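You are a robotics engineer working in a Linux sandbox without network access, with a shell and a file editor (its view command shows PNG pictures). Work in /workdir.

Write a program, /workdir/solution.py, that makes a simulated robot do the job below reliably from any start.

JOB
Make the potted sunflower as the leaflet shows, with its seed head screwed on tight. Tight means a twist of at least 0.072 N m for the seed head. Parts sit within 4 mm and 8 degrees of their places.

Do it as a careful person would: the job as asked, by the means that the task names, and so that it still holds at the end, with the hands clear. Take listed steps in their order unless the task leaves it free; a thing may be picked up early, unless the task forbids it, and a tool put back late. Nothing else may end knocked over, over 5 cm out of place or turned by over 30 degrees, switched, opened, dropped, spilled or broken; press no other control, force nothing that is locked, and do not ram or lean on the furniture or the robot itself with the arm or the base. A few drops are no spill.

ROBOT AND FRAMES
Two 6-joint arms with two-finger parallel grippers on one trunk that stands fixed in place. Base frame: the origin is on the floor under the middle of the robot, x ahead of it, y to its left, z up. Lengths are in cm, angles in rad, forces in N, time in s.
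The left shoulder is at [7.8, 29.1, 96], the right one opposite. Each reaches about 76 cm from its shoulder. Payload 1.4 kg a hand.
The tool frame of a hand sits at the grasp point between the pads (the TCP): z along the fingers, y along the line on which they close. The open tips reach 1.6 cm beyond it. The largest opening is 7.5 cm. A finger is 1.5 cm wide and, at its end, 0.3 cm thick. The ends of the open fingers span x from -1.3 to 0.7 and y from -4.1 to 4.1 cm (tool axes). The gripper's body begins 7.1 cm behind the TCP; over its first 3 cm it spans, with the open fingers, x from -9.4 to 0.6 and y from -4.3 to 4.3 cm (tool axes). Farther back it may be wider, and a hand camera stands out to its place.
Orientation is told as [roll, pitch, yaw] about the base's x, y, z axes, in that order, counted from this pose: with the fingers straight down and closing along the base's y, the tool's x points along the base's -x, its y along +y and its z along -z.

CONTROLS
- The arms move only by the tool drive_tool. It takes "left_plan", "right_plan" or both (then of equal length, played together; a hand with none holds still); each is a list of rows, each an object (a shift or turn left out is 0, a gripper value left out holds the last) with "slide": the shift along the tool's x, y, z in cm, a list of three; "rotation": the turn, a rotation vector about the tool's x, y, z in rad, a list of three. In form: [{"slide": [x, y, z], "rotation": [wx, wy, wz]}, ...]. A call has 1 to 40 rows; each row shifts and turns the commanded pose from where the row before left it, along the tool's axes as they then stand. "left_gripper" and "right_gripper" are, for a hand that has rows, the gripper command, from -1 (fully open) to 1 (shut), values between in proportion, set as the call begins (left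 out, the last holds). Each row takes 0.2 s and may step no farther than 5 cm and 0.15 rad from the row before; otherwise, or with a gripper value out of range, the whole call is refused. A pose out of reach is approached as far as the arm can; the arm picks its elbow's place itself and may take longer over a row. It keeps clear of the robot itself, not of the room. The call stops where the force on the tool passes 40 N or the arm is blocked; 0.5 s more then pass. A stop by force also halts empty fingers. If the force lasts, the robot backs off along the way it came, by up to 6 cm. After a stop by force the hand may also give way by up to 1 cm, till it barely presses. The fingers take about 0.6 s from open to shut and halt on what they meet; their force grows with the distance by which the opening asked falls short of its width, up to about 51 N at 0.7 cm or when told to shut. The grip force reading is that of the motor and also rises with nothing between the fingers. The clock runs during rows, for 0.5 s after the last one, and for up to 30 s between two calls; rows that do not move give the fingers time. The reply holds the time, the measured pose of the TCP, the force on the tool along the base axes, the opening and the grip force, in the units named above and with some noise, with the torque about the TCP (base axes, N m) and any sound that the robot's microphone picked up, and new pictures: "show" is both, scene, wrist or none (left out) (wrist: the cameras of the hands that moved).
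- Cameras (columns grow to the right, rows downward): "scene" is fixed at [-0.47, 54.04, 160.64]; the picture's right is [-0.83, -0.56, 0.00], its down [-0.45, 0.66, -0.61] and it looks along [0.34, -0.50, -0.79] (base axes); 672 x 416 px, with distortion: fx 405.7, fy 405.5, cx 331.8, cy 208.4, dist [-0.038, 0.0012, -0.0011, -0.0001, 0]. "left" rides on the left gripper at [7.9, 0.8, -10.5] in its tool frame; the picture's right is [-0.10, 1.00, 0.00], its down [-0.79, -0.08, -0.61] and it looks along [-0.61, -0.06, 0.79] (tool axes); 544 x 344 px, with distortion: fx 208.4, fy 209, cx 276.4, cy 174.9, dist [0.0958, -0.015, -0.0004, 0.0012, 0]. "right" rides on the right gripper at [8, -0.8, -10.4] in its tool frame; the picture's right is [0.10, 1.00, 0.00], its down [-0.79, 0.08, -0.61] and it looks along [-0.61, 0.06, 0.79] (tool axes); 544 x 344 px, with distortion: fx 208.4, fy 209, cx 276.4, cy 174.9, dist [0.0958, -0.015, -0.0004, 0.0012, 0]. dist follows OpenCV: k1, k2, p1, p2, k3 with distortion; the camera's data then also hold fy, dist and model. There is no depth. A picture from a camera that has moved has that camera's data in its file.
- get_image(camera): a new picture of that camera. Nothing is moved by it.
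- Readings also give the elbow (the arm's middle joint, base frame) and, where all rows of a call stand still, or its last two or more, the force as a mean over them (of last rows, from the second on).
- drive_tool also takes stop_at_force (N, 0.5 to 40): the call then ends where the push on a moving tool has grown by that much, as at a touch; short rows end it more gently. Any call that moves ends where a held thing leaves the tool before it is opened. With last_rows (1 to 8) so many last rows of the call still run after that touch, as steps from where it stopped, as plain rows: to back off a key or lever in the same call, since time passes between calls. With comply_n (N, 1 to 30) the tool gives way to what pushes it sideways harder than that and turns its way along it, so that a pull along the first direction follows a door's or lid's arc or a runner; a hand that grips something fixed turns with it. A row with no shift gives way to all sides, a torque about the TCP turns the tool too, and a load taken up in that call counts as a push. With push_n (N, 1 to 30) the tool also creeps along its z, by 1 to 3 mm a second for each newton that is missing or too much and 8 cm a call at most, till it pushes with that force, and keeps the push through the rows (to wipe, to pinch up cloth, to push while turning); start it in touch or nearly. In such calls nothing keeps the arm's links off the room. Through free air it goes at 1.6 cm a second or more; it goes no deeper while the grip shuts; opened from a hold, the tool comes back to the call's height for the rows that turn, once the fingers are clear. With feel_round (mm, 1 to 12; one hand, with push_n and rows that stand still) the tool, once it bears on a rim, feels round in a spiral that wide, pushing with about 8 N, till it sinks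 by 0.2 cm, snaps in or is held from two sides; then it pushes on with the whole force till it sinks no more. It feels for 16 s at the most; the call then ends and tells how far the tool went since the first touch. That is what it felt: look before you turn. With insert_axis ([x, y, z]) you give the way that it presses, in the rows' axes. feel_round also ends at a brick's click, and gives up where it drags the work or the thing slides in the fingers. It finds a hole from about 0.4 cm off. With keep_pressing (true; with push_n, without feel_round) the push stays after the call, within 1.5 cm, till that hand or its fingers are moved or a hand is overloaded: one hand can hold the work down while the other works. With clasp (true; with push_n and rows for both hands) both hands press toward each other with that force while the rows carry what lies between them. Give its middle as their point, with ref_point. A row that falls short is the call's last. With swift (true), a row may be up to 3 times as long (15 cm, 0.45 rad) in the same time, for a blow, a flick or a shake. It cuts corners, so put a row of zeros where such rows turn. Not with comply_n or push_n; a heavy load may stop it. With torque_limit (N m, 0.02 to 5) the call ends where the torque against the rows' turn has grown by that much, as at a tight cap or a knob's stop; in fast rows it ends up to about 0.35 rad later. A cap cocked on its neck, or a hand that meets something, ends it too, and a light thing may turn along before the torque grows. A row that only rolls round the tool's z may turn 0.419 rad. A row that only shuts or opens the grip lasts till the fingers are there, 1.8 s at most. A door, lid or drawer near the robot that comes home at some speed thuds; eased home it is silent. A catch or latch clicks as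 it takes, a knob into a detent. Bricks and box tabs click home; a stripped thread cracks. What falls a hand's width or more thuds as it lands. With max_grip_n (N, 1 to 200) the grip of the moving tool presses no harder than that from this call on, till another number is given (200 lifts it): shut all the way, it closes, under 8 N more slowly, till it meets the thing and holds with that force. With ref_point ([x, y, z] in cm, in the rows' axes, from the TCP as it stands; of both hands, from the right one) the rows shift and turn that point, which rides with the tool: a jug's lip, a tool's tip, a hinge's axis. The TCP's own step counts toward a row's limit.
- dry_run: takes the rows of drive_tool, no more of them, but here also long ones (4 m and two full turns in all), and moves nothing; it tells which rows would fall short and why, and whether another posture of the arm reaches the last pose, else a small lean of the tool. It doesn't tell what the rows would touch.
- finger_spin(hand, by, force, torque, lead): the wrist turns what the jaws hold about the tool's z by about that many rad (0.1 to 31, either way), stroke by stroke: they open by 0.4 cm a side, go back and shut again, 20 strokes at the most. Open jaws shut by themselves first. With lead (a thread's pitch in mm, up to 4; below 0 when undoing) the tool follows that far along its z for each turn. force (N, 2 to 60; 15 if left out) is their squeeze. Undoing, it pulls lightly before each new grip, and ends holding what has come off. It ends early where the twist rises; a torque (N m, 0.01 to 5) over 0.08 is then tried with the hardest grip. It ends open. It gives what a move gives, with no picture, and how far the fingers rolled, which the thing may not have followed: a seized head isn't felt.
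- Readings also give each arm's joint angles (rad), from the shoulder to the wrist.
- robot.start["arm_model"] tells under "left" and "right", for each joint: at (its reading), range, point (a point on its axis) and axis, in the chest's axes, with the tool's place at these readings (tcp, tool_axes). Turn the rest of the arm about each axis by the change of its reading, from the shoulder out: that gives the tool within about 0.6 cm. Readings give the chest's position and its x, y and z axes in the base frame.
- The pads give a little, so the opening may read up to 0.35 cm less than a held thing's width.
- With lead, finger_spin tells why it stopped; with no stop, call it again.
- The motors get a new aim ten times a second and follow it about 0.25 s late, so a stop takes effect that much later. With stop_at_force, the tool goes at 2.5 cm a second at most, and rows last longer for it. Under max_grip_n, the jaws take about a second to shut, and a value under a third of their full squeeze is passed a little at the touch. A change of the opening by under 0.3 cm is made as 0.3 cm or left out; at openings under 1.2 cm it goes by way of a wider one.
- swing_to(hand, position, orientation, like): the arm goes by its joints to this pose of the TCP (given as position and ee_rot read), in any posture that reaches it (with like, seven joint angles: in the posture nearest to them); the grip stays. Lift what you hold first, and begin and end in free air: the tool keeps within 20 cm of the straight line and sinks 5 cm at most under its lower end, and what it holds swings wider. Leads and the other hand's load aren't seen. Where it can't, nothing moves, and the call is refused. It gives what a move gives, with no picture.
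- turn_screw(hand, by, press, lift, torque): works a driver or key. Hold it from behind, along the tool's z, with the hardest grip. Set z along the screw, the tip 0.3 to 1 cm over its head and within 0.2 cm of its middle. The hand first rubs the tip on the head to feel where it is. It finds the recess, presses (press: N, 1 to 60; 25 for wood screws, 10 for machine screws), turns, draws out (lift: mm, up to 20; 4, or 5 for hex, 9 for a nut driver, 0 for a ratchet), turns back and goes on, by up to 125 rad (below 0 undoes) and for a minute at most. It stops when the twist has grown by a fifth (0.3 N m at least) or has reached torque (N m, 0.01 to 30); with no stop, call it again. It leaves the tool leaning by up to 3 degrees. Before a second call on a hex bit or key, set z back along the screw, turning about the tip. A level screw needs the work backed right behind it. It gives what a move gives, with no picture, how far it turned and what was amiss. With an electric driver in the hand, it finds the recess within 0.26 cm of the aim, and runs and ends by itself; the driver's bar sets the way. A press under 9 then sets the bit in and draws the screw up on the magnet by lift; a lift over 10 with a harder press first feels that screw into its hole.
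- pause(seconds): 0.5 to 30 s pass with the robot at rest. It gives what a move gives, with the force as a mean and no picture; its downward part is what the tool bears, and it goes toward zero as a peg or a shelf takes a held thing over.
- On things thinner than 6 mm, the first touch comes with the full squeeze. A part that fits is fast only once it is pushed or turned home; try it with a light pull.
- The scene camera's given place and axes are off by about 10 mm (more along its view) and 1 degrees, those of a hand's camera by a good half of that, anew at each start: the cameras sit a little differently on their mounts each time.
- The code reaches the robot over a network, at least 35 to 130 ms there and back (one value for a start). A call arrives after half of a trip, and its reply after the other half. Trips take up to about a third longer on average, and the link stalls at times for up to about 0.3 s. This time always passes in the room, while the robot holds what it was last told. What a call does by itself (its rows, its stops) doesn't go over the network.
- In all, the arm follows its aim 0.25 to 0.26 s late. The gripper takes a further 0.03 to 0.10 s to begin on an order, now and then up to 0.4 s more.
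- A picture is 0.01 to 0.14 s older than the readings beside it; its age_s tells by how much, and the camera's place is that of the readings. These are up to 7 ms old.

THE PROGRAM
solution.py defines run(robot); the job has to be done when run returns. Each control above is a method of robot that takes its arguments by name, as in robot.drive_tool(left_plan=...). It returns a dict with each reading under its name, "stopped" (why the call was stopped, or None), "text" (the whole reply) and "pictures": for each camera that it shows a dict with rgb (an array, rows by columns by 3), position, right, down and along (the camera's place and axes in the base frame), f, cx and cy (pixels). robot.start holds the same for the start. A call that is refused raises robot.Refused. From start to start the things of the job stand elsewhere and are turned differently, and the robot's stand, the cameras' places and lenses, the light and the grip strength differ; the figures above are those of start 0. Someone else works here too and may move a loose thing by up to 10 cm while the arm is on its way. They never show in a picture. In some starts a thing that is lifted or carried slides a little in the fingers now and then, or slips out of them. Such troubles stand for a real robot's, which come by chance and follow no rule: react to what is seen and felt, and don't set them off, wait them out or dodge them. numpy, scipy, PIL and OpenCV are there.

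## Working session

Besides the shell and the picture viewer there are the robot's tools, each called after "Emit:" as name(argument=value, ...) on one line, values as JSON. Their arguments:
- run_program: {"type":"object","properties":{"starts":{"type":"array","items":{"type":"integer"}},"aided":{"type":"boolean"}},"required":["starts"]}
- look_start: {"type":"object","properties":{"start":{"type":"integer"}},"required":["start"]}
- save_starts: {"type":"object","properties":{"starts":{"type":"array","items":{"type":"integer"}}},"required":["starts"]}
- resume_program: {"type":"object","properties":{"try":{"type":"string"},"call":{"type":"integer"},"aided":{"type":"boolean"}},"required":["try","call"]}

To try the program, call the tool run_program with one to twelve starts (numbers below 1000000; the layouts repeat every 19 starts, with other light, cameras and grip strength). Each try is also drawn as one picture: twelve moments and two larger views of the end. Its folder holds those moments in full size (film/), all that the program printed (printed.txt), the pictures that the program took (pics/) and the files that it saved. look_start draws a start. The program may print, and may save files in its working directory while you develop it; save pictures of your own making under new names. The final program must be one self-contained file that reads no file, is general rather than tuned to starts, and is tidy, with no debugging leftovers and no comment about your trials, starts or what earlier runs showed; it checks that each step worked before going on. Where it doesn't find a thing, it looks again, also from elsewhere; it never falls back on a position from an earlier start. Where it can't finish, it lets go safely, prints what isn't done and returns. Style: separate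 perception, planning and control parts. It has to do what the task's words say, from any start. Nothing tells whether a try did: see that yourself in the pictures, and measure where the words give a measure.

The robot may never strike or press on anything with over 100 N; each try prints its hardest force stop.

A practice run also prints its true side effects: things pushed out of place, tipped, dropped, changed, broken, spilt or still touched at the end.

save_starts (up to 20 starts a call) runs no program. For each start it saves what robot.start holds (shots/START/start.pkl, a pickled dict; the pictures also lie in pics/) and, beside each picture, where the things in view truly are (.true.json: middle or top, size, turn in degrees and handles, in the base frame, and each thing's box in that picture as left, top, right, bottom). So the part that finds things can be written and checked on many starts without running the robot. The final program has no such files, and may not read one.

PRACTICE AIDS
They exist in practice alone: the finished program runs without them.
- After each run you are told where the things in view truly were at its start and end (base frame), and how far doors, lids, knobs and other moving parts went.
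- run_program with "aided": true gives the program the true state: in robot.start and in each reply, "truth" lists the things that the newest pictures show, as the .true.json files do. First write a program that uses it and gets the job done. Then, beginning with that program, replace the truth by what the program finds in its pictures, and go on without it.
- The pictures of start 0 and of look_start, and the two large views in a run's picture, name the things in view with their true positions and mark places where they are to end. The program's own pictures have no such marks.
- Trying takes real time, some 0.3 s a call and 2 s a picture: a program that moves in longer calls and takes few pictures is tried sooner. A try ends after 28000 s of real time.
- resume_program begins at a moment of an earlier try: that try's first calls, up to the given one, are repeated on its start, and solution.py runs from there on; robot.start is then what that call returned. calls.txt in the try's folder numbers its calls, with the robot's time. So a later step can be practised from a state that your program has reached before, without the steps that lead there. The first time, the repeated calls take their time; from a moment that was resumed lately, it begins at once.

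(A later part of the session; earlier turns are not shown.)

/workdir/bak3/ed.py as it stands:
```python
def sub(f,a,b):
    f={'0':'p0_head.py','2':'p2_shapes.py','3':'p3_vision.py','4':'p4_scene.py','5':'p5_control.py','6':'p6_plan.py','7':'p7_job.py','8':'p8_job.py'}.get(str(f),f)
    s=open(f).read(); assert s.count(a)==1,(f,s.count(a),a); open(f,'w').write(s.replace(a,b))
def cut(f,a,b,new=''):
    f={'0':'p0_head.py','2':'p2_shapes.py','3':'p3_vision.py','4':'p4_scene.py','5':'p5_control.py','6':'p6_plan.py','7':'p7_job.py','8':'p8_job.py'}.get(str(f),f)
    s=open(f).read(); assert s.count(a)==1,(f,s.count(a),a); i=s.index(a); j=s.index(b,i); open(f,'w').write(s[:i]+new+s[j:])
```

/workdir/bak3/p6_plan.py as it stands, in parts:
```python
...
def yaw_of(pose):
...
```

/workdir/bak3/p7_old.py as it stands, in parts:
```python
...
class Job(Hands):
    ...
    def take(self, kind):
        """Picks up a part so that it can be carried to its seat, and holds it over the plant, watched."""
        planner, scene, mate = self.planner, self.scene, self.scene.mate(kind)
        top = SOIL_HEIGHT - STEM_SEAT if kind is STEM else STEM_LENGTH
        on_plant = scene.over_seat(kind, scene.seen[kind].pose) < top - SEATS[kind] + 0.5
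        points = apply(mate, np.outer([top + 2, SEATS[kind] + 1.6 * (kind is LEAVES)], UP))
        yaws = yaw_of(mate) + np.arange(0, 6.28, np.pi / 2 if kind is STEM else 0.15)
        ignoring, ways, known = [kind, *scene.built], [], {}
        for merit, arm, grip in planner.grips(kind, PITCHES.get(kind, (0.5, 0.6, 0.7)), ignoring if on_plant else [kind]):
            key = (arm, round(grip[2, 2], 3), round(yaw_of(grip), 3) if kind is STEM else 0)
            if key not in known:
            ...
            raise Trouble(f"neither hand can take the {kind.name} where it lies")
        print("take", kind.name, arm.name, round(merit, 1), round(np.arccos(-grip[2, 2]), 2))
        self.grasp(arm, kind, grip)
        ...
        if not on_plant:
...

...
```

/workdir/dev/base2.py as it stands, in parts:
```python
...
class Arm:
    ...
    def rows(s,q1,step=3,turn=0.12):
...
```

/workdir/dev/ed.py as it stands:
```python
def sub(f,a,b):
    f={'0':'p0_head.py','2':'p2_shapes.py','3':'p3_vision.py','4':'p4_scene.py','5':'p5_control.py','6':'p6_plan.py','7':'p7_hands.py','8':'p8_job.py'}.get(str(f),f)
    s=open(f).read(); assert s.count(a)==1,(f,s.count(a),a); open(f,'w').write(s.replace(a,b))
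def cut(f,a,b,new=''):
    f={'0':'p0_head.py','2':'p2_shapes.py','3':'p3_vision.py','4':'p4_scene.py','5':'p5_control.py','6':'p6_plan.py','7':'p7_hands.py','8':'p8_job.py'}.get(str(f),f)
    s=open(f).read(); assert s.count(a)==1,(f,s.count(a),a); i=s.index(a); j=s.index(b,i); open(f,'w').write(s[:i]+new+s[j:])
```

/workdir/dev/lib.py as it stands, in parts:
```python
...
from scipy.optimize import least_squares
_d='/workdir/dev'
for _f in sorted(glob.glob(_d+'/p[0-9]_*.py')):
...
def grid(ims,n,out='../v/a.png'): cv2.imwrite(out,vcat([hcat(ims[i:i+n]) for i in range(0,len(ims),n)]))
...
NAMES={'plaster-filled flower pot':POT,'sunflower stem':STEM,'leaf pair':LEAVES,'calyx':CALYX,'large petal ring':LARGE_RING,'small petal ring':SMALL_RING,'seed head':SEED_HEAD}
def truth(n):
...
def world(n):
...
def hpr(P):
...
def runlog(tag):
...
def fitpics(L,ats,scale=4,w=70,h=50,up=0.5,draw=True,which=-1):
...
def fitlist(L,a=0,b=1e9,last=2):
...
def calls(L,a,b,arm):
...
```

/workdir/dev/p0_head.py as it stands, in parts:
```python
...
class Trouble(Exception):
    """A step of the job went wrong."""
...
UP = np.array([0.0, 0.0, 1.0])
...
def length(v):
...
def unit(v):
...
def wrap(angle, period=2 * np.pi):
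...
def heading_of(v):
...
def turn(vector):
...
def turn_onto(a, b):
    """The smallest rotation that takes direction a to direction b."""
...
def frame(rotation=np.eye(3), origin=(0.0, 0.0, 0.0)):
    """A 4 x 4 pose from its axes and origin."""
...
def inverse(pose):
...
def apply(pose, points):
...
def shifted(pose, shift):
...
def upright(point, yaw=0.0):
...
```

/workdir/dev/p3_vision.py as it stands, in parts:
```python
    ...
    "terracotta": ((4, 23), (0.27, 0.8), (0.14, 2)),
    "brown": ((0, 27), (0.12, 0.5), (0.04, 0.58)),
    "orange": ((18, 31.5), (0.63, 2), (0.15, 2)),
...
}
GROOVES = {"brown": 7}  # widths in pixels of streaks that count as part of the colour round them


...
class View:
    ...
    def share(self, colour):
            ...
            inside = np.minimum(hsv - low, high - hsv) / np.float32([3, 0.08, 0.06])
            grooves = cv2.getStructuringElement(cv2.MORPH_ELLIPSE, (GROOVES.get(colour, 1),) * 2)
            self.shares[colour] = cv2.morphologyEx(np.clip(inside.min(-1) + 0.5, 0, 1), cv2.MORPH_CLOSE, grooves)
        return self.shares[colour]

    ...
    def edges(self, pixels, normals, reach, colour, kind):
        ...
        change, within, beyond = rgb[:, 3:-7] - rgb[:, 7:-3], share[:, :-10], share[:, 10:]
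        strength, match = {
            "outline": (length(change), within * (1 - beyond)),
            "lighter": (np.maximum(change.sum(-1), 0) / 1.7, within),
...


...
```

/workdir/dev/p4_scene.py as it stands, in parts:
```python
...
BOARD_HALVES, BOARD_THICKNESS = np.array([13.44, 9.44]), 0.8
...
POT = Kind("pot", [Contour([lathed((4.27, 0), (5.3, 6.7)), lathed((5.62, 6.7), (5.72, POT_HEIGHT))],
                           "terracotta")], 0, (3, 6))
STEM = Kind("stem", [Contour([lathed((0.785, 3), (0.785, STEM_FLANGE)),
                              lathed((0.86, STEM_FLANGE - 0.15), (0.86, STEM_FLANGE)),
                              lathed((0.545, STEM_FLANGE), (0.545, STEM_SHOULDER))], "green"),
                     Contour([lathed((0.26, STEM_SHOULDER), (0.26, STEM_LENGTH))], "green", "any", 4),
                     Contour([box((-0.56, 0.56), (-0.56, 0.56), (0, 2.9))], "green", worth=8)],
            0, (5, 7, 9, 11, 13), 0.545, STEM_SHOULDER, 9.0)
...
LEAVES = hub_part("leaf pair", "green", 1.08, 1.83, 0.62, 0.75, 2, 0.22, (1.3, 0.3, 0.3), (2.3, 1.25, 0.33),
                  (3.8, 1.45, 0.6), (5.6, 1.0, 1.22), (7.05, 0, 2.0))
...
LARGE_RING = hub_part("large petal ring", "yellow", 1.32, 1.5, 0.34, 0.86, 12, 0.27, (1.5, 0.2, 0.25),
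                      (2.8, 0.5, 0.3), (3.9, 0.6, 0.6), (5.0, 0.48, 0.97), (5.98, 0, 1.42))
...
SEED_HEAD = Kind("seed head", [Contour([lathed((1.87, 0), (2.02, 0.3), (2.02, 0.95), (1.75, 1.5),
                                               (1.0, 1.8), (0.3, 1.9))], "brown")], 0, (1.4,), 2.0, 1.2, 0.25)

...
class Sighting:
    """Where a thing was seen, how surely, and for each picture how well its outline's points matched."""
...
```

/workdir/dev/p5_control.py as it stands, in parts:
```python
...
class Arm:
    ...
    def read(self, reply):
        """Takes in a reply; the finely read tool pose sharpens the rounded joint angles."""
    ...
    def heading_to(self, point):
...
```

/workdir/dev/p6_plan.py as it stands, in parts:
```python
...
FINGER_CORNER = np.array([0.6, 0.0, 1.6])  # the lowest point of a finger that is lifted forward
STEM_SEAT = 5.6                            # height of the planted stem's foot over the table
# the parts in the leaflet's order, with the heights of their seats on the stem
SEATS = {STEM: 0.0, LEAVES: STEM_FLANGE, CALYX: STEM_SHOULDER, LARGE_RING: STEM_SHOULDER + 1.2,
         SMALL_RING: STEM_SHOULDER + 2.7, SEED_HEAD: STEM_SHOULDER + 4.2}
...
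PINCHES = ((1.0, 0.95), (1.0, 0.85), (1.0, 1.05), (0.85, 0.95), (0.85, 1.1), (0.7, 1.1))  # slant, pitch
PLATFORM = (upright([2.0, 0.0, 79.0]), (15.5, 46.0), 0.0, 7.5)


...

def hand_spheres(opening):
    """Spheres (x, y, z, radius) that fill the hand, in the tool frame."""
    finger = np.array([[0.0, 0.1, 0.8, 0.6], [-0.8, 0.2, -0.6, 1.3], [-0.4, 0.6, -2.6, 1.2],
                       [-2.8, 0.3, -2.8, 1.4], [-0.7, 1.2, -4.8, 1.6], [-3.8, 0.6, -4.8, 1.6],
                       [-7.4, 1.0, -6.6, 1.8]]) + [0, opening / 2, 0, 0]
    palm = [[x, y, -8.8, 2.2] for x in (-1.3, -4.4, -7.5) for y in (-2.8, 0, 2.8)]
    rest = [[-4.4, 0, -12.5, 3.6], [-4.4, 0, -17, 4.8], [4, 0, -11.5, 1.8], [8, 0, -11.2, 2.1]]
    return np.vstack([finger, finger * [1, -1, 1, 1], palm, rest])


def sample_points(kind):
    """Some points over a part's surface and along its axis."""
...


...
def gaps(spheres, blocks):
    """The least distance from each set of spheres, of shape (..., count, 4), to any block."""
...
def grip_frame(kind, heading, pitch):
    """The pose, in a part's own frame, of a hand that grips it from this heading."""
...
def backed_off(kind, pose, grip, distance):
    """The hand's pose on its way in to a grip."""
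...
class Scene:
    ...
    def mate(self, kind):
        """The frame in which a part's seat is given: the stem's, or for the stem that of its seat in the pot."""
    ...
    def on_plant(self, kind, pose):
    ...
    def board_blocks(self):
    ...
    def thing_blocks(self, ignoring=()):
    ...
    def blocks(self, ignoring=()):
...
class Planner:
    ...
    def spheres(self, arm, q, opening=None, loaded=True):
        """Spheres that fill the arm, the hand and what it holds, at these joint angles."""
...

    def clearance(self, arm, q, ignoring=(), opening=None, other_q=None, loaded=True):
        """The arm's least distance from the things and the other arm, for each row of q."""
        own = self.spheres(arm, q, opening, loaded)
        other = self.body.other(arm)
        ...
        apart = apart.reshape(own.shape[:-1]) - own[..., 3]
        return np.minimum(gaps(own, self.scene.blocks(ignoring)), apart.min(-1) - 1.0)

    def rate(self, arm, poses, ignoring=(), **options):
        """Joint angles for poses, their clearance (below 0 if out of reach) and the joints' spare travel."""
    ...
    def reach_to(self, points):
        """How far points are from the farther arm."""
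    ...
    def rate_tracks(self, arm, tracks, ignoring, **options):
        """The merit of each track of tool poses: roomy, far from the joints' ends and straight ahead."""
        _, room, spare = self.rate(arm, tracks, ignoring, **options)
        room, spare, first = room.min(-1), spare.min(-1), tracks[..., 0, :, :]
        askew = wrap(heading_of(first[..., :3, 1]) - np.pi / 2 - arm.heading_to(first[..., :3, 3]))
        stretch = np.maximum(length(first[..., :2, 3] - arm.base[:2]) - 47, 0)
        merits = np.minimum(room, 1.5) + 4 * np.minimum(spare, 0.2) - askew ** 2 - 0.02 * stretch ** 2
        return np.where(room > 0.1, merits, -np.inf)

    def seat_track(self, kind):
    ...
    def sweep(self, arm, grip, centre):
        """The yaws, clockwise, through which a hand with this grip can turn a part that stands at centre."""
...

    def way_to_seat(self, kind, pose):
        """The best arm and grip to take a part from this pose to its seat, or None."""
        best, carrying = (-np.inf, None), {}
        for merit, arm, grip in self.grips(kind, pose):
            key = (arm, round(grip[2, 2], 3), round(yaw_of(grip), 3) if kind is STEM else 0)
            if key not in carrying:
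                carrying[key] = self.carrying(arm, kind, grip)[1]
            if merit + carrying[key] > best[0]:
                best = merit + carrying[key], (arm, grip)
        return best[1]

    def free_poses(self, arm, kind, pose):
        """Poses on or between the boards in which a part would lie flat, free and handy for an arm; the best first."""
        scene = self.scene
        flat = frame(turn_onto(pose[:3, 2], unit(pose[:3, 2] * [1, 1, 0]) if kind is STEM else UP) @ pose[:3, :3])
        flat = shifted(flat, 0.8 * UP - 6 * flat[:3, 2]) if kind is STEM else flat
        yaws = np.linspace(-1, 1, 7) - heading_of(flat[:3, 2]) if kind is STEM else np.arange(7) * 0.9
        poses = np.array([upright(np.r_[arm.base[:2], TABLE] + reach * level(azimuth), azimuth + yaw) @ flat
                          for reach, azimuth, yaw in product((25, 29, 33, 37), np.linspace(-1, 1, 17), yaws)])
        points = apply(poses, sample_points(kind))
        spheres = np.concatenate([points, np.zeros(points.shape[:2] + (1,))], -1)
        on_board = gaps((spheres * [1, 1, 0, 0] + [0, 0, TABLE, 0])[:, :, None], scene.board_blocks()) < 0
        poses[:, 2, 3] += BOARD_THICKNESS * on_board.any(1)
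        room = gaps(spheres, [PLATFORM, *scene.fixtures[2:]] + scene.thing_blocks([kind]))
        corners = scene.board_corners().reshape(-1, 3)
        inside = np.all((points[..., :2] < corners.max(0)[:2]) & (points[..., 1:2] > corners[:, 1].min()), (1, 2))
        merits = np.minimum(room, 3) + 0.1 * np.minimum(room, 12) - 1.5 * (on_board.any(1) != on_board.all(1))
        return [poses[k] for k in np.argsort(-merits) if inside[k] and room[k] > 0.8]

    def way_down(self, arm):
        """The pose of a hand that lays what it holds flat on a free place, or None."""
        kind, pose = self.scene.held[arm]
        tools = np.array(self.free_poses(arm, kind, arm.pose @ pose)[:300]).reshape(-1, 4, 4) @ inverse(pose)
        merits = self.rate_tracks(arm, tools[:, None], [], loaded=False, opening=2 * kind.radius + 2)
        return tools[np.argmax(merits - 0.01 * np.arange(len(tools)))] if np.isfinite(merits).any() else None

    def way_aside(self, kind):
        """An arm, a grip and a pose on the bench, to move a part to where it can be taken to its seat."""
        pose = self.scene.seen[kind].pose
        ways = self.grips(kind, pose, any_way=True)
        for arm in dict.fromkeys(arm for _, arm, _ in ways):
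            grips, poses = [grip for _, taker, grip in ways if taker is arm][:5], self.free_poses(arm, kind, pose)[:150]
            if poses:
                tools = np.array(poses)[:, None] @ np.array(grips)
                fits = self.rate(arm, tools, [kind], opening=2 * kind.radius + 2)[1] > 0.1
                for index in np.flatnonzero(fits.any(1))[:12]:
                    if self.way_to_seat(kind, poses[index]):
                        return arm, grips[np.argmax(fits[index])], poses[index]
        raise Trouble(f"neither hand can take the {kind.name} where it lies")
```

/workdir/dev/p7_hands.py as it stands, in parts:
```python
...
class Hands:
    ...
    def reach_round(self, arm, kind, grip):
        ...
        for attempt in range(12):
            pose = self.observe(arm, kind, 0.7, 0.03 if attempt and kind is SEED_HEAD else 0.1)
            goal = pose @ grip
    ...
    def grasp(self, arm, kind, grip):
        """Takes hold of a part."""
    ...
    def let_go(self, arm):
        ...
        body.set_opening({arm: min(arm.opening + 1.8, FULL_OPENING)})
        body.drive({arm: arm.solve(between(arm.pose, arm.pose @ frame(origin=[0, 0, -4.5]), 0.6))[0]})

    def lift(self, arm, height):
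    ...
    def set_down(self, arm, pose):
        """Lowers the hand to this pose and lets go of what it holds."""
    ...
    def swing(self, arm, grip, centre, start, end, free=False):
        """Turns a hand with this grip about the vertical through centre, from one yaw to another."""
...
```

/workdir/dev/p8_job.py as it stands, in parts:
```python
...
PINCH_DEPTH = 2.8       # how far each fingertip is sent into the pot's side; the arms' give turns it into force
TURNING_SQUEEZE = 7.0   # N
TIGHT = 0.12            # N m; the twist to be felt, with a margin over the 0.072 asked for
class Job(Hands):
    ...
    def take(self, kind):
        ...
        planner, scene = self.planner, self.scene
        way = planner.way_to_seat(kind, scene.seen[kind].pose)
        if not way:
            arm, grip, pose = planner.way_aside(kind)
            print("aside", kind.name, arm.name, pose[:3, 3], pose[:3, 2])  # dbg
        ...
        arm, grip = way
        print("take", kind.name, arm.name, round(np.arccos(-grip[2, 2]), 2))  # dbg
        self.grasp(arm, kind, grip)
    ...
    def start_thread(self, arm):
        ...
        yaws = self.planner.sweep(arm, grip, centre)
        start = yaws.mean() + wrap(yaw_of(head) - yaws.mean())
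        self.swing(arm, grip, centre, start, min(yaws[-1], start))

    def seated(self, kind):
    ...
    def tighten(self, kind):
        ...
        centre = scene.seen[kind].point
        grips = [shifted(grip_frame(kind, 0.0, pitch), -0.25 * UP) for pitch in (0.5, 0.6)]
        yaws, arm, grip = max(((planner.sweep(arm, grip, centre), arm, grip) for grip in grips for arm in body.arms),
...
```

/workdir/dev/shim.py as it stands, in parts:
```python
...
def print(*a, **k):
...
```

```bash
cd /workdir/dev && cat > /tmp/e5.py <<'EOF'
import sys; sys.path.insert(0,'/workdir/dev')
from ed import *
sub(3,'''GROOVES = {"brown": 7}  # widths in pixels of streaks that count as part of the colour round them
''','')
sub(3,'"brown": ((0, 27), (0.12, 0.5), (0.04, 0.58))','"brown": ((0, 27), (0.17, 0.5), (0.02, 0.58))')
sub(3,'''            grooves = cv2.getStructuringElement(cv2.MORPH_ELLIPSE, (GROOVES.get(colour, 1),) * 2)
            self.shares[colour] = cv2.morphologyEx(np.clip(inside.min(-1) + 0.5, 0, 1), cv2.MORPH_CLOSE, grooves)
''','''            share = np.clip(inside.min(-1) + 0.5, 0, 1)
            if colour == "brown":  # the seed head's grooves are part of it
                share = cv2.morphologyEx(share, cv2.MORPH_CLOSE, cv2.getStructuringElement(cv2.MORPH_ELLIPSE, (7, 7)))
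            self.shares[colour] = share
''')
sub(3,'''        strength, match = {
''','''        if (colour, kind) == ("brown", "outline"):  # dark on dark: a small change counts for more
            change *= np.sqrt(np.maximum(0.35 / (rgb[:, 5:-5].max(-1, keepdims=True) + 0.02), 1))
        strength, match = {
''')
sub(7,'0.03 if attempt and kind is SEED_HEAD else 0.1','0.04 if attempt and kind is SEED_HEAD else 0.12')
sub(4,'0, (1.4,), 2.0, 1.2, 0.25)','0, (1.4,), 2.0, 1.2, 0.3)')
sub(8,'-0.25 * UP) for pitch in (0.5, 0.6)]','-0.3 * UP) for pitch in (0.5, 0.6)]')
# finger tips apart from the rest
cut(6,'def hand_spheres(opening):','def sample_points','''def hand_spheres(opening):
    """Spheres (x, y, z, radius) that fill the hand, in the tool frame; the first TIP_SPHERES are its fingertips."""
    finger = np.array([[0.6, 0.15, 1.6, 0.0], [-0.7, 0.15, 1.6, 0.0], [0.0, 0.1, 0.8, 0.6], [-0.8, 0.2, -0.6, 1.3],
                       [-0.4, 0.6, -2.6, 1.2], [-2.8, 0.3, -2.8, 1.4], [-0.7, 1.2, -4.8, 1.6],
                       [-3.8, 0.6, -4.8, 1.6], [-7.4, 1.0, -6.6, 1.8]]) + [0, opening / 2, 0, 0]
    palm = [[x, y, -8.8, 2.2] for x in (-1.3, -4.4, -7.5) for y in (-2.8, 0, 2.8)]
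    rest = [[-4.4, 0, -12.5, 3.6], [-4.4, 0, -17, 4.8], [4, 0, -11.5, 1.8], [8, 0, -11.2, 2.1]]
    return np.vstack([np.hstack([finger, finger * [1, -1, 1, 1]]).reshape(-1, 4), palm, rest])


''')
sub(6,'PLATFORM = (upright([2.0, 0.0, 79.0]), (15.5, 46.0), 0.0, 7.5)\n','PLATFORM = (upright([2.0, 0.0, 79.0]), (16.0, 46.0), 0.0, 7.5)\nTIP_SPHERES = 8\n')
sub(6,'''    def clearance(self, arm, q, ignoring=(), opening=None, other_q=None, loaded=True):
        """The arm's least distance from the things and the other arm, for each row of q."""
''','''    def clearance(self, arm, q, ignoring=(), opening=None, other_q=None, loaded=True, tips=1.0):
        """The arm's least distance from the things and the other arm, for each row of q.

        Where the fingertips are to be steered by sight, their distance counts as tips times as large.
        """
''')
sub(6,'''        return np.minimum(gaps(own, self.scene.blocks(ignoring)), apart.min(-1) - 1.0)
''','''        near, far = (gaps(some, self.scene.blocks(ignoring)) for some in np.split(own, [TIP_SPHERES], -2))
        return np.min([tips * near, far, apart.min(-1) - 1.0], 0)
''')
sub(6,'''        _, room, spare = self.rate(arm, tracks, ignoring, **options)
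''','''        _, room, spare = self.rate(arm, tracks, ignoring, tips=8.0, **options)
''')
sub(6,'''        merits = np.minimum(room, 1.5) + 4 * np.minimum(spare, 0.2) - askew ** 2 - 0.02 * stretch ** 2
        return np.where(room > 0.1, merits, -np.inf)
''','''        merits = np.minimum(room, 2.2) + 5 * np.minimum(spare, 0.2) - askew ** 2 - 0.02 * stretch ** 2
        return np.where(room > 0.4, merits, -np.inf)
''')
cut(6,'    def way_to_seat(self, kind, pose):','    def way_down(self, arm):','''    def way_to_seat(self, kind, pose):
        """The best merit, arm and grip to take a part from this pose to its seat.

        A grip counts for less if it would not serve with the part a little tilted in it.
        """
        best, carrying = (-np.inf, None, None), {}
        for merit, arm, grip in self.grips(kind, pose):
            key = (arm, round(grip[2, 2], 3), round(yaw_of(grip), 3) if kind is STEM else 0)
            if key not in carrying:
                merits = [self.carrying(arm, kind, grip @ frame(turn([0, tilt, 0])))[1] for tilt in (0, -0.08, 0.08)]
                carrying[key] = (merits[0] + max(min(merits), -2.0)) / 2
            if merit + carrying[key] > best[0]:
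                best = merit + carrying[key], arm, grip
        return best

    def free_poses(self, arm, kind, pose):
        """Poses in which a part would lie flat and free on a board, handy for an arm; the best first."""
        scene = self.scene
        flat = frame(turn_onto(pose[:3, 2], unit(pose[:3, 2] * [1, 1, 0]) if kind is STEM else UP) @ pose[:3, :3])
        flat = shifted(flat, 0.8 * UP - 7 * flat[:3, 2]) if kind is STEM else flat
        yaws = np.linspace(-1, 1, 7) - heading_of(flat[:3, 2]) if kind is STEM else np.arange(7) * 0.9
        footing = [[0, 0, 1], [0, 0, 13]] if kind is STEM else [[0, 0, 0]]
        places = product(np.arange(-10, 10.1, 2), np.arange(-6, 6.1, 2), [BOARD_THICKNESS])
        poses = []
        for place, board, yaw in product(places, scene.boards, yaws):
            point = apply(board, place)
            pose = upright(point, arm.heading_to(point) + yaw) @ flat
            if np.all(np.abs(apply(inverse(board) @ pose, footing)[:, :2]) < BOARD_HALVES - 1.5):
                poses.append(pose)
        poses = np.array(poses)
        points = apply(poses, sample_points(kind))
        room = gaps(np.concatenate([points, np.zeros(points.shape[:2] + (1,))], -1),
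                    [PLATFORM, *scene.fixtures[2:]] + scene.thing_blocks([kind]))
        reach = length(poses[:, :2, 3] - arm.base[:2])
        merits = np.minimum(room, 3) + 0.1 * np.minimum(room, 12) - 0.02 * (reach - 34) ** 2
        return poses[[k for k in np.argsort(-merits) if room[k] > 0.8]]

''')
sub(6,'''        tools = np.array(self.free_poses(arm, kind, arm.pose @ pose)[:300]).reshape(-1, 4, 4) @ inverse(pose)
        merits = self.rate_tracks(arm, tools[:, None], [], loaded=False, opening=2 * kind.radius + 2)
        return tools[np.argmax(merits - 0.01 * np.arange(len(tools)))] if np.isfinite(merits).any() else None
''','''        tools = self.free_poses(arm, kind, arm.pose @ pose)[:300] @ inverse(pose)
        merits = self.rate_setting(arm, kind, tools)
        return tools[np.argmax(merits - 0.005 * np.arange(len(tools)))] if np.isfinite(merits).any() else None
''')
sub(6,'''    def way_down(self, arm):''','''    def rate_setting(self, arm, kind, tools):
        """The merit of each tool pose for laying a part down and drawing back."""
        tracks = np.stack([tools, tools @ DRAWN_BACK, frame(origin=5 * UP) @ tools], -3)
        return self.rate_tracks(arm, tracks, [kind], loaded=False, opening=2 * kind.radius + 2)

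    def way_down(self, arm):''')
sub(6,'STEM_SEAT = 5.6 ','DRAWN_BACK = frame(origin=[0, 0, -4.5])    # where a hand goes when it has let go\nSTEM_SEAT = 5.6 ')
sub(7,'arm.pose @ frame(origin=[0, 0, -4.5])','arm.pose @ DRAWN_BACK')
s=open('p6_plan.py').read(); s=s[:s.index('    def way_aside(self, kind):')]+'''    def way_aside(self, kind):
        """The best merit, arm, grip and pose on a board to move a part to, so as to take it to its seat from there."""
        pose, best = self.scene.seen[kind].pose, (-np.inf, None, None, None)
        ways = self.grips(kind, pose, any_way=True)
        for arm in dict.fromkeys(arm for _, arm, _ in ways):
            taking, _, grips = zip(*[way for way in ways if way[1] is arm][:6])
            poses, tried = self.free_poses(arm, kind, pose)[:200], []
            merits = np.minimum(taking, self.rate_setting(arm, kind, poses[:, None] @ np.array(grips)))
            for index in np.argsort(0.005 * np.arange(len(poses)) - merits.max(1)):
                if len(tried) < 4 and all(length(poses[index, :3, 3] - point) > 3 for point in tried):
                    tried.append(poses[index, :3, 3])
                    merit = merits[index].max() + min(self.way_to_seat(kind, poses[index])[0] - 3, 1.0)
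                    if merit > best[0]:
                        best = merit, arm, grips[np.argmax(merits[index])], poses[index]
        return best
'''
open('p6_plan.py','w').write(s)
cut(8,'        way = planner.way_to_seat(kind, scene.seen[kind].pose)\n        if not way:\n            arm, grip, pose','        print("take"','''        merit, arm, grip = planner.way_to_seat(kind, scene.seen[kind].pose)
        if merit < HANDY and not scene.on_plant(kind, scene.seen[kind].pose):
            other_merit, mover, first_grip, pose = planner.way_aside(kind)
            if other_merit > merit:
                print("aside", kind.name, mover.name, merit, other_merit, pose[:3, 3], pose[:3, 2])  # dbg
                self.grasp(mover, kind, first_grip)
                self.lift(mover, 5)
                self.set_down(mover, pose @ inverse(scene.held[mover][1]))
                merit, arm, grip = planner.way_to_seat(kind, scene.seen[kind].pose)
        if arm is None:
            raise Trouble(f"neither hand can take the {kind.name} to its seat")
''')
sub(8,'print("take", kind.name, arm.name,','print("take", kind.name, arm.name, round(merit, 1),')
sub(8,'TURNING_SQUEEZE = 7.0 ','HANDY = 2.0             # the merit under which a part is better moved aside first\nTURNING_SQUEEZE = 7.0 ')
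sub(8,'''        start = yaws.mean() + wrap(yaw_of(head) - yaws.mean())
        self.swing(arm, grip, centre, start, min(yaws[-1], start))
''','''        if len(yaws):
            start = yaws.mean() + wrap(yaw_of(head) - yaws.mean())
            self.swing(arm, grip, centre, start, min(yaws[-1], start))
''')
EOF
python3 /tmp/e5.py; cat > /tmp/t10.py <<'EOF'
exec(open('/workdir/dev/lib.py').read())
import sys
for n in map(int,sys.argv[1:]):
    b,sc,pl=world(n); T=truth(n); t0=time.time()
    for name,k in NAMES.items():
        if k in (POT,STEM): continue
        s=sc.seen[k]; tilt=np.radians(T[name].get('tilt',0))
        if tilt>0.03:
            mid=np.array(T[name]['centre']); places=[apply(inverse(bd),mid)[:2] for bd in sc.boards]
            be=min((bd[:3,:2]@(p-np.clip(p,-BOARD_HALVES+0.3,BOARD_HALVES-0.3)) for bd,p in zip(sc.boards,places)),key=length)
            R=turn(np.cross(UP,unit(be))*tilt)@s.pose[:3,:3]; s.pose=frame(R,mid-R[:,2]*T[name]['size'][2]/2)
    sc.fixtures.append((sc.seen[STEM].pose, (1.1, 1.1), 0.0, 2.7))
    out=[]
    for k in SEATS:
        if not (sc.built and pl.reach_to(sc.seen[POT].point)<51):
            pull,_=pl.pull()
            if length(pull)>1.5:
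                for x in (POT,*sc.built): sc.seen[x].pose=shifted(sc.seen[x].pose,pull)
        m,a,g=pl.way_to_seat(k,sc.seen[k].pose); o='%s %s%.1f %.1f'%(k.name[:2],a.name[0] if a else '-',hpr(g)[1] if a else 0,m)
        if m<HANDY:
            m2,a2,g2,p=pl.way_aside(k); o+=' [%s%.1f %.1f %s]'%(a2.name[0] if a2 else '-',hpr(g2)[1] if a2 else 0,m2,p[:2,3].round() if a2 else '')
        out.append(o)
        sc.seen[k]=Sighting(sc.mate(k)@upright(SEATS[k]*UP,1.57*(k is LEAVES)),np.eye(6)); sc.built.append(k)
    sw=max(len(pl.sweep(a,shifted(grip_frame(SEED_HEAD,0.,p),-0.3*UP),sc.seen[SEED_HEAD].point)) for a in b.arms for p in (.5,.6))
    print(n,sc.seen[POT].point[:2].round(),' | '.join(out),'sweep',sw,'%.0fs'%(time.time()-t0),flush=True)
EOF
export OMP_NUM_THREADS=1 OPENBLAS_NUM_THREADS=1; python3 /tmp/t10.py 0 1 2 3 4 5 6 7 8 9 > /tmp/a.txt & python3 /tmp/t10.py 10 11 12 13 14 15 16 17 18 > /tmp/b.txt; wait; cat /tmp/a.txt /tmp/b.txt
```

```text
0 [39.  2.] st r0.8 5.5 | le r0.5 6.0 | ca l0.5 6.4 | la l0.5 5.7 | sm r0.5 6.3 | se l0.5 5.7 sweep 19 4s
1 [42.  4.] st r0.8 5.7 | le r0.6 4.6 | ca l0.5 5.0 | la l0.5 6.4 | sm r0.7 5.9 | se l0.5 5.3 sweep 19 3s
2 [34. -6.] st r0.8 4.6 | le r0.4 4.3 | ca l0.5 6.0 | la l0.5 5.4 | sm r0.5 6.2 | se -0.0 -inf [l0.8 3.0 [38. 25.]] sweep 19 5s
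3 [40.  0.] st r0.8 5.6 | le r0.5 5.9 | ca l0.5 6.3 | la l0.5 5.6 | sm r0.5 6.3 | se l0.5 5.8 sweep 19 4s
4 [38.  4.] st r0.8 5.0 | le r0.7 0.8 [r0.8 0.0 [ 33. -10.]] | ca l0.5 6.1 | la l0.5 6.0 | sm r0.6 5.6 | se -0.0 -inf [-0.0 -inf ] sweep 19 6s
5 [39. -2.] st r0.8 4.9 | le r0.5 4.7 | ca r0.5 5.0 | la l0.5 5.7 | sm l0.6 3.6 | se l0.6 5.4 sweep 19 3s
6 [42. -0.] st r0.8 5.0 | le r0.7 4.8 | ca l0.6 5.4 | la l0.7 5.2 | sm r0.7 5.4 | se l0.6 4.3 sweep 19 4s
7 [42. -0.] st r0.8 5.6 | le r0.5 5.7 | ca l0.6 5.5 | la l0.6 6.2 | sm r0.6 6.2 | se -0.0 -inf [l0.8 3.2 [42. 30.]] sweep 19 7s
8 [34. -6.] st r0.8 4.5 | le r0.5 6.3 | ca l0.5 6.1 | la l0.5 1.8 [l0.1 0.5 [37. 30.]] | sm r0.5 6.2 | se r0.5 6.3 sweep 19 9s
9 [39.  4.] st r0.8 5.5 | le r0.6 6.2 | ca l0.5 6.3 | la l0.5 5.8 | sm r0.5 6.0 | se l0.5 5.6 sweep 19 4s
10 [39. -3.] st r0.8 5.6 | le r0.5 6.4 | ca l0.6 6.2 | la l0.5 5.8 | sm r0.5 6.2 | se l0.5 6.1 sweep 19 4s
11 [34. -8.] st r0.8 4.5 | le r0.5 3.3 | ca l0.6 5.9 | la r0.5 4.7 | sm r0.4 5.2 | se l0.5 6.0 sweep 19 3s
12 [40.  1.] st r0.8 5.3 | le r0.5 4.0 | ca l0.5 3.7 | la l0.5 6.2 | sm r0.5 6.3 | se r0.6 0.6 [r0.8 0.3 [ 38. -19.]] sweep 19 6s
13 [39. 10.] st r0.8 5.4 | le r0.7 5.1 | ca l0.4 4.7 | la l0.5 6.2 | sm r0.7 5.7 | se l0.5 5.8 sweep 19 4s
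14 [45.  0.] st r0.8 5.6 | le r0.6 6.1 | ca l0.6 5.9 | la l0.6 5.8 | sm r0.7 5.7 | se l0.6 5.7 sweep 19 4s
15 [34. -6.] st r0.8 4.7 | le r0.5 5.3 | ca l0.5 6.1 | la l0.5 5.7 | sm r0.5 6.3 | se l0.5 6.1 sweep 19 3s
16 [37. -4.] st r0.8 5.2 | le r0.5 6.0 | ca l0.5 5.7 | la l0.5 5.6 | sm r0.5 5.9 | se l0.5 4.5 sweep 19 4s
17 [42.  0.] st r0.8 5.7 | le r0.5 5.8 | ca l0.5 4.8 | la l0.6 6.2 | sm r0.6 6.2 | se l0.6 6.2 sweep 19 3s
18 [41. -0.] st r0.8 5.2 | le r0.5 5.2 | ca r0.5 5.7 | la l0.5 5.8 | sm r0.5 6.3 | se l0.5 5.2 sweep 19 4s
```

```bash
cd /workdir/dev && python3 - <<'EOF'
s=open('/tmp/t10.py').read()
a=s.index("    b,sc,pl=world(n)"); b=s.index("    out=[]")
body=s[a:b].replace("; t0=time.time()","")
open('lib.py','a').write("def world2(n,upto=None):\n"+body+"""    for k in SEATS:
        if upto is None: break
        if not (sc.built and pl.reach_to(sc.seen[POT].point)<51):
            pull,_=pl.pull()
            if length(pull)>1.5:
                for x in (POT,*sc.built): sc.seen[x].pose=shifted(sc.seen[x].pose,pull)
        if k is upto: break
        sc.seen[k]=Sighting(sc.mate(k)@upright(SEATS[k]*UP,1.57*(k is LEAVES)),np.eye(6)); sc.built.append(k)
    return b,sc,pl
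""")
EOF
cat > /tmp/t11.py <<'EOF'
exec(open('/workdir/dev/lib.py').read())
for n,kind in ((4,SEED_HEAD),(4,LEAVES),(2,SEED_HEAD),(7,SEED_HEAD),(8,LARGE_RING),(12,SEED_HEAD)):
    b,sc,pl=world2(n,kind); pose=sc.seen[kind].pose; print(n,kind.name,pose[:3,3].round(1),pose[:2,2].round(2),'pot',sc.seen[POT].point.round(1))
    for arm in b.arms:
        H=np.linspace(-2,2,21); P=(0.0,0.1,0.3,0.4,0.5,0.6,0.7,0.8); rows=[]
        for p in P:
            G=[grip_frame(kind,arm.heading_to(pose[:3,3])-yaw_of(pose)+h,p) for h in H]
            T=np.array([[pose@g,backed_off(kind,pose,g,4.5),shifted(pose@g,4*UP)] for g in G])
            q,room,spare=pl.rate(arm,T,[kind],opening=2*kind.radius+1.4,tips=8.); room=room.min(1)
            S=pl.spheres(arm,q,2*kind.radius+1.4)
            g=dict(t=8*gaps(S[...,:8,:],sc.blocks([kind])).min(1),P=gaps(S,[PLATFORM]).min(1),o=gaps(S,sc.thing_blocks([kind])).min(1),b=gaps(S[...,8:,:],sc.fixtures[1:]+sc.board_blocks()).min(1))
            rows.append('%.1f '%p+''.join('.' if r==-9 else str(int(min(r,9))) if r>0.4 else min(g,key=lambda k:g[k][i]) for i,r in enumerate(room))+' c%.1f'%pl.carrying(arm,kind,grip_frame(kind,0.,p))[1])
        if arm is b.left: left=rows
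        else: print('\n'.join('   L '+l.ljust(33)+' R '+r for l,r in zip(left,rows)))
EOF
python3 /tmp/t11.py
```

```text
4 seed head [24.2 36.  75.6] [-0.28 -0.  ] pot [38.2  4.3 75. ]
   L 0.0 .......PPPPPPPPP..... c-inf   R 0.0 ..................... c-inf
   L 0.1 ..................... c-inf   R 0.1 ..................... c-inf
   L 0.3 ..................... c2.6    R 0.3 ..................... c-inf
   L 0.4 ..................... c3.2    R 0.4 ..................... c2.5
   L 0.5 ..................... c3.2    R 0.5 ..................... c3.2
   L 0.6 ..................... c3.2    R 0.6 ..................... c3.2
   L 0.7 ..................... c3.2    R 0.7 ..................... c3.2
   L 0.8 ..................... c3.2    R 0.8 ........PPPPP........ c3.2
4 leaf pair [ 22.4 -10.5  75. ] [0. 0.] pot [38.2  4.3 75. ]
   L 0.0 .....PPPPPPPPPPPPPPPP c-inf   R 0.0 PPPPPPPPPPPPPPPPPPPPP c-inf
   L 0.1 .....PPPPPPPPPPPPPPPP c-inf   R 0.1 PPPPPPPPPPPPPPPPPPPPP c-inf
   L 0.3 .....PPPPPPPPPPPPPPP. c2.5    R 0.3 .PPPPPPPPPPPPPPPPPPP. c-inf
   L 0.4 .....PPPPPPPPPPPPPPP. c3.2    R 0.4 .PPPPPPPPPPPPPPPPPPP. c2.3
   L 0.5 .....PPPPPPPPPPPPPPP. c3.2    R 0.5 ..PPPPPPPPPPPPPPPPP.. c3.1
   L 0.6 .....PPPPPPPPPPPPPPP. c3.2    R 0.6 ..PPPPPP.....PPPPPP.. c3.2
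   L 0.7 ......PPPPPPPPPPPPP.. c3.2    R 0.7 ..PPPPP.......PPPP0.. c3.2
   L 0.8 ......PPPPPPPPPPPPP.. c3.2    R 0.8 ...PPPP.......PP0o... c3.2
2 seed head [27.9  3.9 75.5] [ 0.01 -0.24] pot [34.  -6.3 75. ]
   L 0.0 ....ooooooooooooooooo c-inf   R 0.0 oooooooooooooooooooPP c-inf
   L 0.1 ....oooooooooooooooo. c-inf   R 0.1 ooooooooooooooooooooo c-inf
   L 0.3 ...ooooooooooooooooo. c-inf   R 0.3 oooooooooooooooooooo. c3.1
   L 0.4 ...oooooooooooooooo.. c2.9    R 0.4 oooPPPPPoooooooooooo. c3.2
   L 0.5 ...oooooooooooooooo.. c3.2    R 0.5 .oPPPPPPPoooooooooo.. c3.2
   L 0.6 ...oooooooPPPPPPPoo.. c3.2    R 0.6 .PPPPPPPPoooooooooo.. c3.2
   L 0.7 ...ooooo00PPPPPPPP... c3.2    R 0.7 .PPPPPPPPPoooooooo... c3.2
   L 0.8 ...o011220PPPPPPPP... c3.2    R 0.8 ..PPPPPPPPoooooooo... c3.2
7 seed head [39.  11.6 75.7] [-0.08 -0.32] pot [42.2 -0.4 75. ]
   L 0.0 oooooooooooooooooooo. c-inf   R 0.0 ooooooooooooooooooo00 c-inf
   L 0.1 oooooooooooooooooooo. c-inf   R 0.1 ooooooooooooooooooooo c-inf
   L 0.3 ooooooooooooooooooo.. c-inf   R 0.3 oooooooooooooooooooo. c-inf
   L 0.4 ooooooooooooooooooo.. c2.4    R 0.4 .ooooooooooooooooooo. c2.6
   L 0.5 ooooooooooooooooooo.. c3.2    R 0.5 .ooooooooooooooooooo. c3.2
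   L 0.6 oooooooooooooooooo... c3.2    R 0.6 .0ooooooooooooooooo.. c3.2
   L 0.7 .oo00001100ooooooo... c3.2    R 0.7 .110ooooooooooooooo.. c3.2
   L 0.8 .011122321000ooooo... c3.2    R 0.8 ..1000obbbooooooooo.. c3.2
8 large petal ring [23.9 31.2 75.8] [0. 0.] pot [34.  -6.4 75. ]
   L 0.0 PP1111000000001111PPP c-inf   R 0.0 ..................... c-inf
   L 0.1 PP110PPPPPPPPPP0110PP c-inf   R 0.1 ..................... c-inf
   L 0.3 .P00PPPPP...PPPP000P. c-inf   R 0.3 ..................... c2.9
   L 0.4 .000PP.........PP00P. c2.6    R 0.4 ..................... c3.2
   L 0.5 ..0PP...........P01.. c3.2    R 0.5 ..................... c3.2
   L 0.6 ..0PP...........P01.. c3.2    R 0.6 ..................... c3.2
   L 0.7 ...PP...........PP... c3.2    R 0.7 ........PPPPP........ c3.2
   L 0.8 ....P...........P.... c3.2    R 0.8 .......PPPPP00....... c3.2
12 seed head [27.9 20.  75.8] [-0.41  0.01] pot [40.   0.8 75. ]
   L 0.0 ..PPttPPPPPPPPPP..... c-inf   R 0.0 PPPPP............PPPP c-inf
   L 0.1 ....ttPPPPPPPP....... c-inf   R 0.1 .PPPPPP........PPPPPP c-inf
   L 0.3 ..................... c-inf   R 0.3 .PPPPPPPPPPtPPPPPPPPP c-inf
   L 0.4 P.................t.. c3.1    R 0.4 ..PPPPPPPPttPPPPPPPP. c2.8
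   L 0.5 .P...............P... c3.2    R 0.5 ...PPPPPPPPtPPPPPPP.. c3.2
   L 0.6 .P..............P.... c3.2    R 0.6 ...PPPPPPPPPPPPPPP0.. c3.2
   L 0.7 ..P.............P.... c3.2    R 0.7 ...PPPPPPPPPPPPP011.. c3.2
   L 0.8 ...............P..... c3.2    R 0.8 ...PPPPPPPPPPt00122.. c3.2
```

```bash
cd /workdir/dev && grep -A26 "step 1 done" ../runs/029_start31/out.txt | cut -c1-150; cat > /tmp/t9.py <<'EOF'
exec(open('/workdir/dev/lib.py').read())
L=runlog('029_start31'); F=[f for f in L['fits'] if list(f['found'])==['LEAVES'] and len(f['views'])==1]
fitlist(L,F[0]['at'],F[11]['at']); calls(L,F[0]['at'],F[11]['at'],'right')
grid(fitpics(L,[f['at'] for f in F[:12:2]],2,110,70,1.0),3); print(truth(12)['leaf pair'])
EOF
python3 /tmp/t9.py
```

```text
step 1 done: call 72 clock [149.9] cpu 4
take leaf pair right 0.5
line 75 [ 3.33 -0.25] 4.44 [0.03 0.02 0.01]
line 77 [0.12 0.02] 1.47 [ 0.01 -0.    0.  ]
line 80 [0.07 0.  ] 1.14 [-0.06 -0.05 -0.  ]
line 83 [-0.03 -0.01] 1.04 [-0.08 -0.09  0.  ]
line 86 [-0.07  0.02] 1.0 [-0.09 -0.12  0.  ]
line 88 [ 0.05 -0.2 ] 1.51 [ 0.06  0.06 -0.  ]
line 91 [-0.01 -0.24] 1.26 [-0.02  0.02 -0.01]
line 95 [ 0.04 -0.2 ] 1.34 [ 0.04  0.04 -0.  ]
line 101 [ 0.04 -0.19] 1.35 [ 0.05  0.04 -0.  ]
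line 106 [ 0.05 -0.18] 1.36 [0.06 0.04 0.  ]
line 113 [ 0.04 -0.18] 1.34 [0.06 0.05 0.01]
line 119 [ 0.01 -0.18] 1.33 [0.07 0.05 0.01]
Trying again: the fingers could not be brought round the leaf pair.
search pot [([40.6, 0.3, 74.7], 0.01, 0.84)]
search leaf pair [([27.5, -27.8, 75.0], 0.03, 0.93), ([56.3, 37.8, 74.9], 0.16, 0.3), ([56.1, 38.1, 75.3], 0.14, 0.27)]
take leaf pair right 0.5
line 147 [ 3.48 -0.24] 4.25 [ 0.01 -0.03  0.01]
line 149 [0.22 0.04] 1.43 [ 0.  0. -0.]
line 151 [0.07 0.  ] 0.75 [ 0.01 -0.04  0.01]
  pick 3 [0.13 0.13 0.15] [-0.3  0.   1.4]
  corner [ 0.26 -0.02  0.88] 2.08
line 160 [-0.47 -0.55] 1.9 [-0.01 -0.02 -0.  ]
line 163 [-0.21 -0.15] 1.43 [-0.  0.  0.]
line 167 [-0.25 -0.17] 0.76 [ 0.01 -0.    0.  ]
line 170 [0.03 0.12] 0.67 [ 0.03 -0.01  0.  ]
75 LEAVE [ 27.07 -27.86  74.9 ] [-0.014 -0.011] 0.86 [0. 0. 0.]
77 LEAVE [ 27.1  -27.83  74.88] [-0.018 -0.012] 0.77 [-0. -0.  0.]
80 LEAVE [ 27.07 -27.69  74.9 ] [-0.05   0.042] 0.78 [ 0. -0. -0.]
83 LEAVE [ 27.06 -27.6   74.88] [-0.06  0.05] 0.74 [ 0. -0.  0.]
86 LEAVE [ 27.07 -27.53  74.86] [-0.071  0.053] 0.76 [-0. -0.  0.]
88 LEAVE [ 27.1  -27.63  74.94] [-0.014 -0.015] 0.77 [-0.  0. -0.]
91 LEAVE [ 27.12 -27.68  74.93] [-0.033  0.055] 0.79 [-0.  0.  0.]
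95 LEAVE [ 27.17 -27.76  74.91] [-0.023 -0.   ] 0.79 [-0.  0.  0.]
101 LEAVE [ 27.17 -27.84  74.88] [-0.018 -0.002] 0.76 [0. 0. 0.]
106 LEAVE [ 27.18 -27.86  74.89] [-0.014 -0.008] 0.77 [-0.  0. -0.]
113 LEAVE [ 27.2  -27.96  74.89] [-0.006 -0.004] 0.80 [-0.  0. -0.]
119 LEAVE [ 27.21 -27.97  74.92] [-0.007 -0.009] 0.79 [-0.  0. -0.]
76 9 159.8 [28.63, -28.07, 78.48] 3.69 F [-1.0, 0.0, -0.1] M [-0.03, 0.04, -0.05]
78 4 161.4 [28.37, -27.87, 78.18] 3.69 F [-2.6, -1.3, 8.2] M [0.05, 0.09, 0.06]
79 2 162.4 [28.37, -27.85, 78.16] 3.69 F [-2.2, -1.1, 10.5] M [0.07, 0.13, 0.03]
81 6 164.4 [28.39, -27.77, 78.05] 3.72 F [-2.2, -3.6, 19.3] M [0.12, 0.36, 0.13]
82 2 165.4 [28.39, -27.74, 78.03] 3.72 F [-2.2, -3.9, 22.3] M [0.16, 0.37, 0.11]
84 5 167.2 [28.42, -27.73, 77.99] 3.72 F [-2.7, -3.5, 18.2] M [0.13, 0.31, 0.1]
85 2 168.2 [28.42, -27.71, 77.95] 3.72 F [-2.8, -4.6, 21.8] M [0.19, 0.42, 0.09]
87 5 170.0 [28.7, -27.4, 78.64] 3.69 F [1.9, -1.0, -0.7] M [0.02, 0.02, 0.04]
89 4 171.7 [28.55, -27.35, 78.37] 3.69 F [-2.6, 0.2, 10.6] M [0.04, 0.2, 0.02]
90 2 172.7 [28.57, -27.36, 78.34] 3.69 F [-3.4, -1.4, 14.0] M [0.12, 0.21, 0.05]
92 3 174.1 [28.63, -27.47, 78.39] 3.72 F [-2.2, -0.3, 7.7] M [0.06, 0.12, 0.04]
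93 3 175.3 [28.63, -27.48, 78.43] 3.69 F [0.9, -0.4, 3.3] M [0.06, 0.02, 0.04]
94 3 176.5 [28.64, -27.53, 78.42] 3.69 F [-1.2, -0.4, 3.7] M [-0.01, 0.06, 0.01]
96 3 177.9 [28.67, -27.55, 78.44] 3.69 F [-1.1, 0.8, 3.2] M [0.05, 0.03, 0.03]
97 3 179.1 [28.67, -27.54, 78.43] 3.69 F [0.2, -0.3, 2.2] M [0.05, 0.09, 0.03]
98 3 180.3 [28.67, -27.58, 78.44] 3.72 F [-0.3, -0.6, 2.1] M [0.04, 0.06, -0.02]
99 3 181.5 [28.67, -27.55, 78.43] 3.72 F [-0.8, 0.7, 2.4] M [0.07, 0.04, -0.01]
100 3 182.7 [28.65, -27.6, 78.41] 3.72 F [-0.1, 1.0, 1.8] M [0.08, 0.05, -0.03]
102 3 184.1 [28.68, -27.57, 78.45] 3.72 F [0.1, 0.3, 0.4] M [0.05, 0.02, 0.01]
103 3 185.3 [28.68, -27.6, 78.46] 3.69 F [0.4, 1.3, 1.8] M [0.03, 0.04, -0.03]
104 3 186.5 [28.66, -27.62, 78.44] 3.69 F [-0.1, 0.5, 0.8] M [0.06, 0.05, 0.0]
105 3 187.8 [28.66, -27.65, 78.44] 3.72 F [-0.6, 1.1, 1.4] M [0.08, 0.04, -0.05]
107 3 189.1 [28.67, -27.62, 78.45] 3.72 F [-0.7, 0.5, 0.9] M [0.04, 0.0, -0.01]
108 3 190.4 [28.67, -27.6, 78.45] 3.69 F [-0.5, 0.6, 0.6] M [0.02, 0.01, -0.01]
109 3 191.6 [28.67, -27.65, 78.44] 3.72 F [-0.6, 1.7, 1.9] M [0.04, 0.05, 0.06]
110 3 192.8 [28.67, -27.65, 78.44] 3.69 F [-0.5, 0.1, 2.2] M [0.06, 0.03, 0.0]
111 3 194.0 [28.67, -27.62, 78.44] 3.72 F [0.5, 1.1, 2.9] M [0.08, 0.07, 0.01]
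112 3 195.2 [28.69, -27.74, 78.44] 3.72 F [-1.1, 1.0, 2.3] M [0.11, 0.09, 0.02]
114 3 196.6 [28.71, -27.66, 78.44] 3.72 F [0.0, 0.0, 2.7] M [0.05, 0.05, 0.0]
115 3 197.8 [28.71, -27.67, 78.44] 3.72 F [-0.4, 1.2, 1.7] M [0.05, 0.05, 0.03]
116 3 199.0 [28.71, -27.71, 78.44] 3.72 F [-0.4, 1.3, 1.0] M [0.07, 0.04, 0.0]
117 3 200.2 [28.69, -27.72, 78.45] 3.72 F [-0.8, 1.8, 2.8] M [0.08, 0.04, 0.01]
118 3 201.4 [28.7, -27.75, 78.45] 3.72 F [0.4, 0.6, 1.7] M [0.04, 0.04, 0.03]
{'name': 'leaf pair', 'centre': [27.5, -27.6, 76.1], 'size': [14.4, 3.4, 2.2], 'yaw': -101.0, 'tilt': 0, 'foot_top_z': [75.0, 77.2], 'box': [-15, 104, -10, 115]}
```

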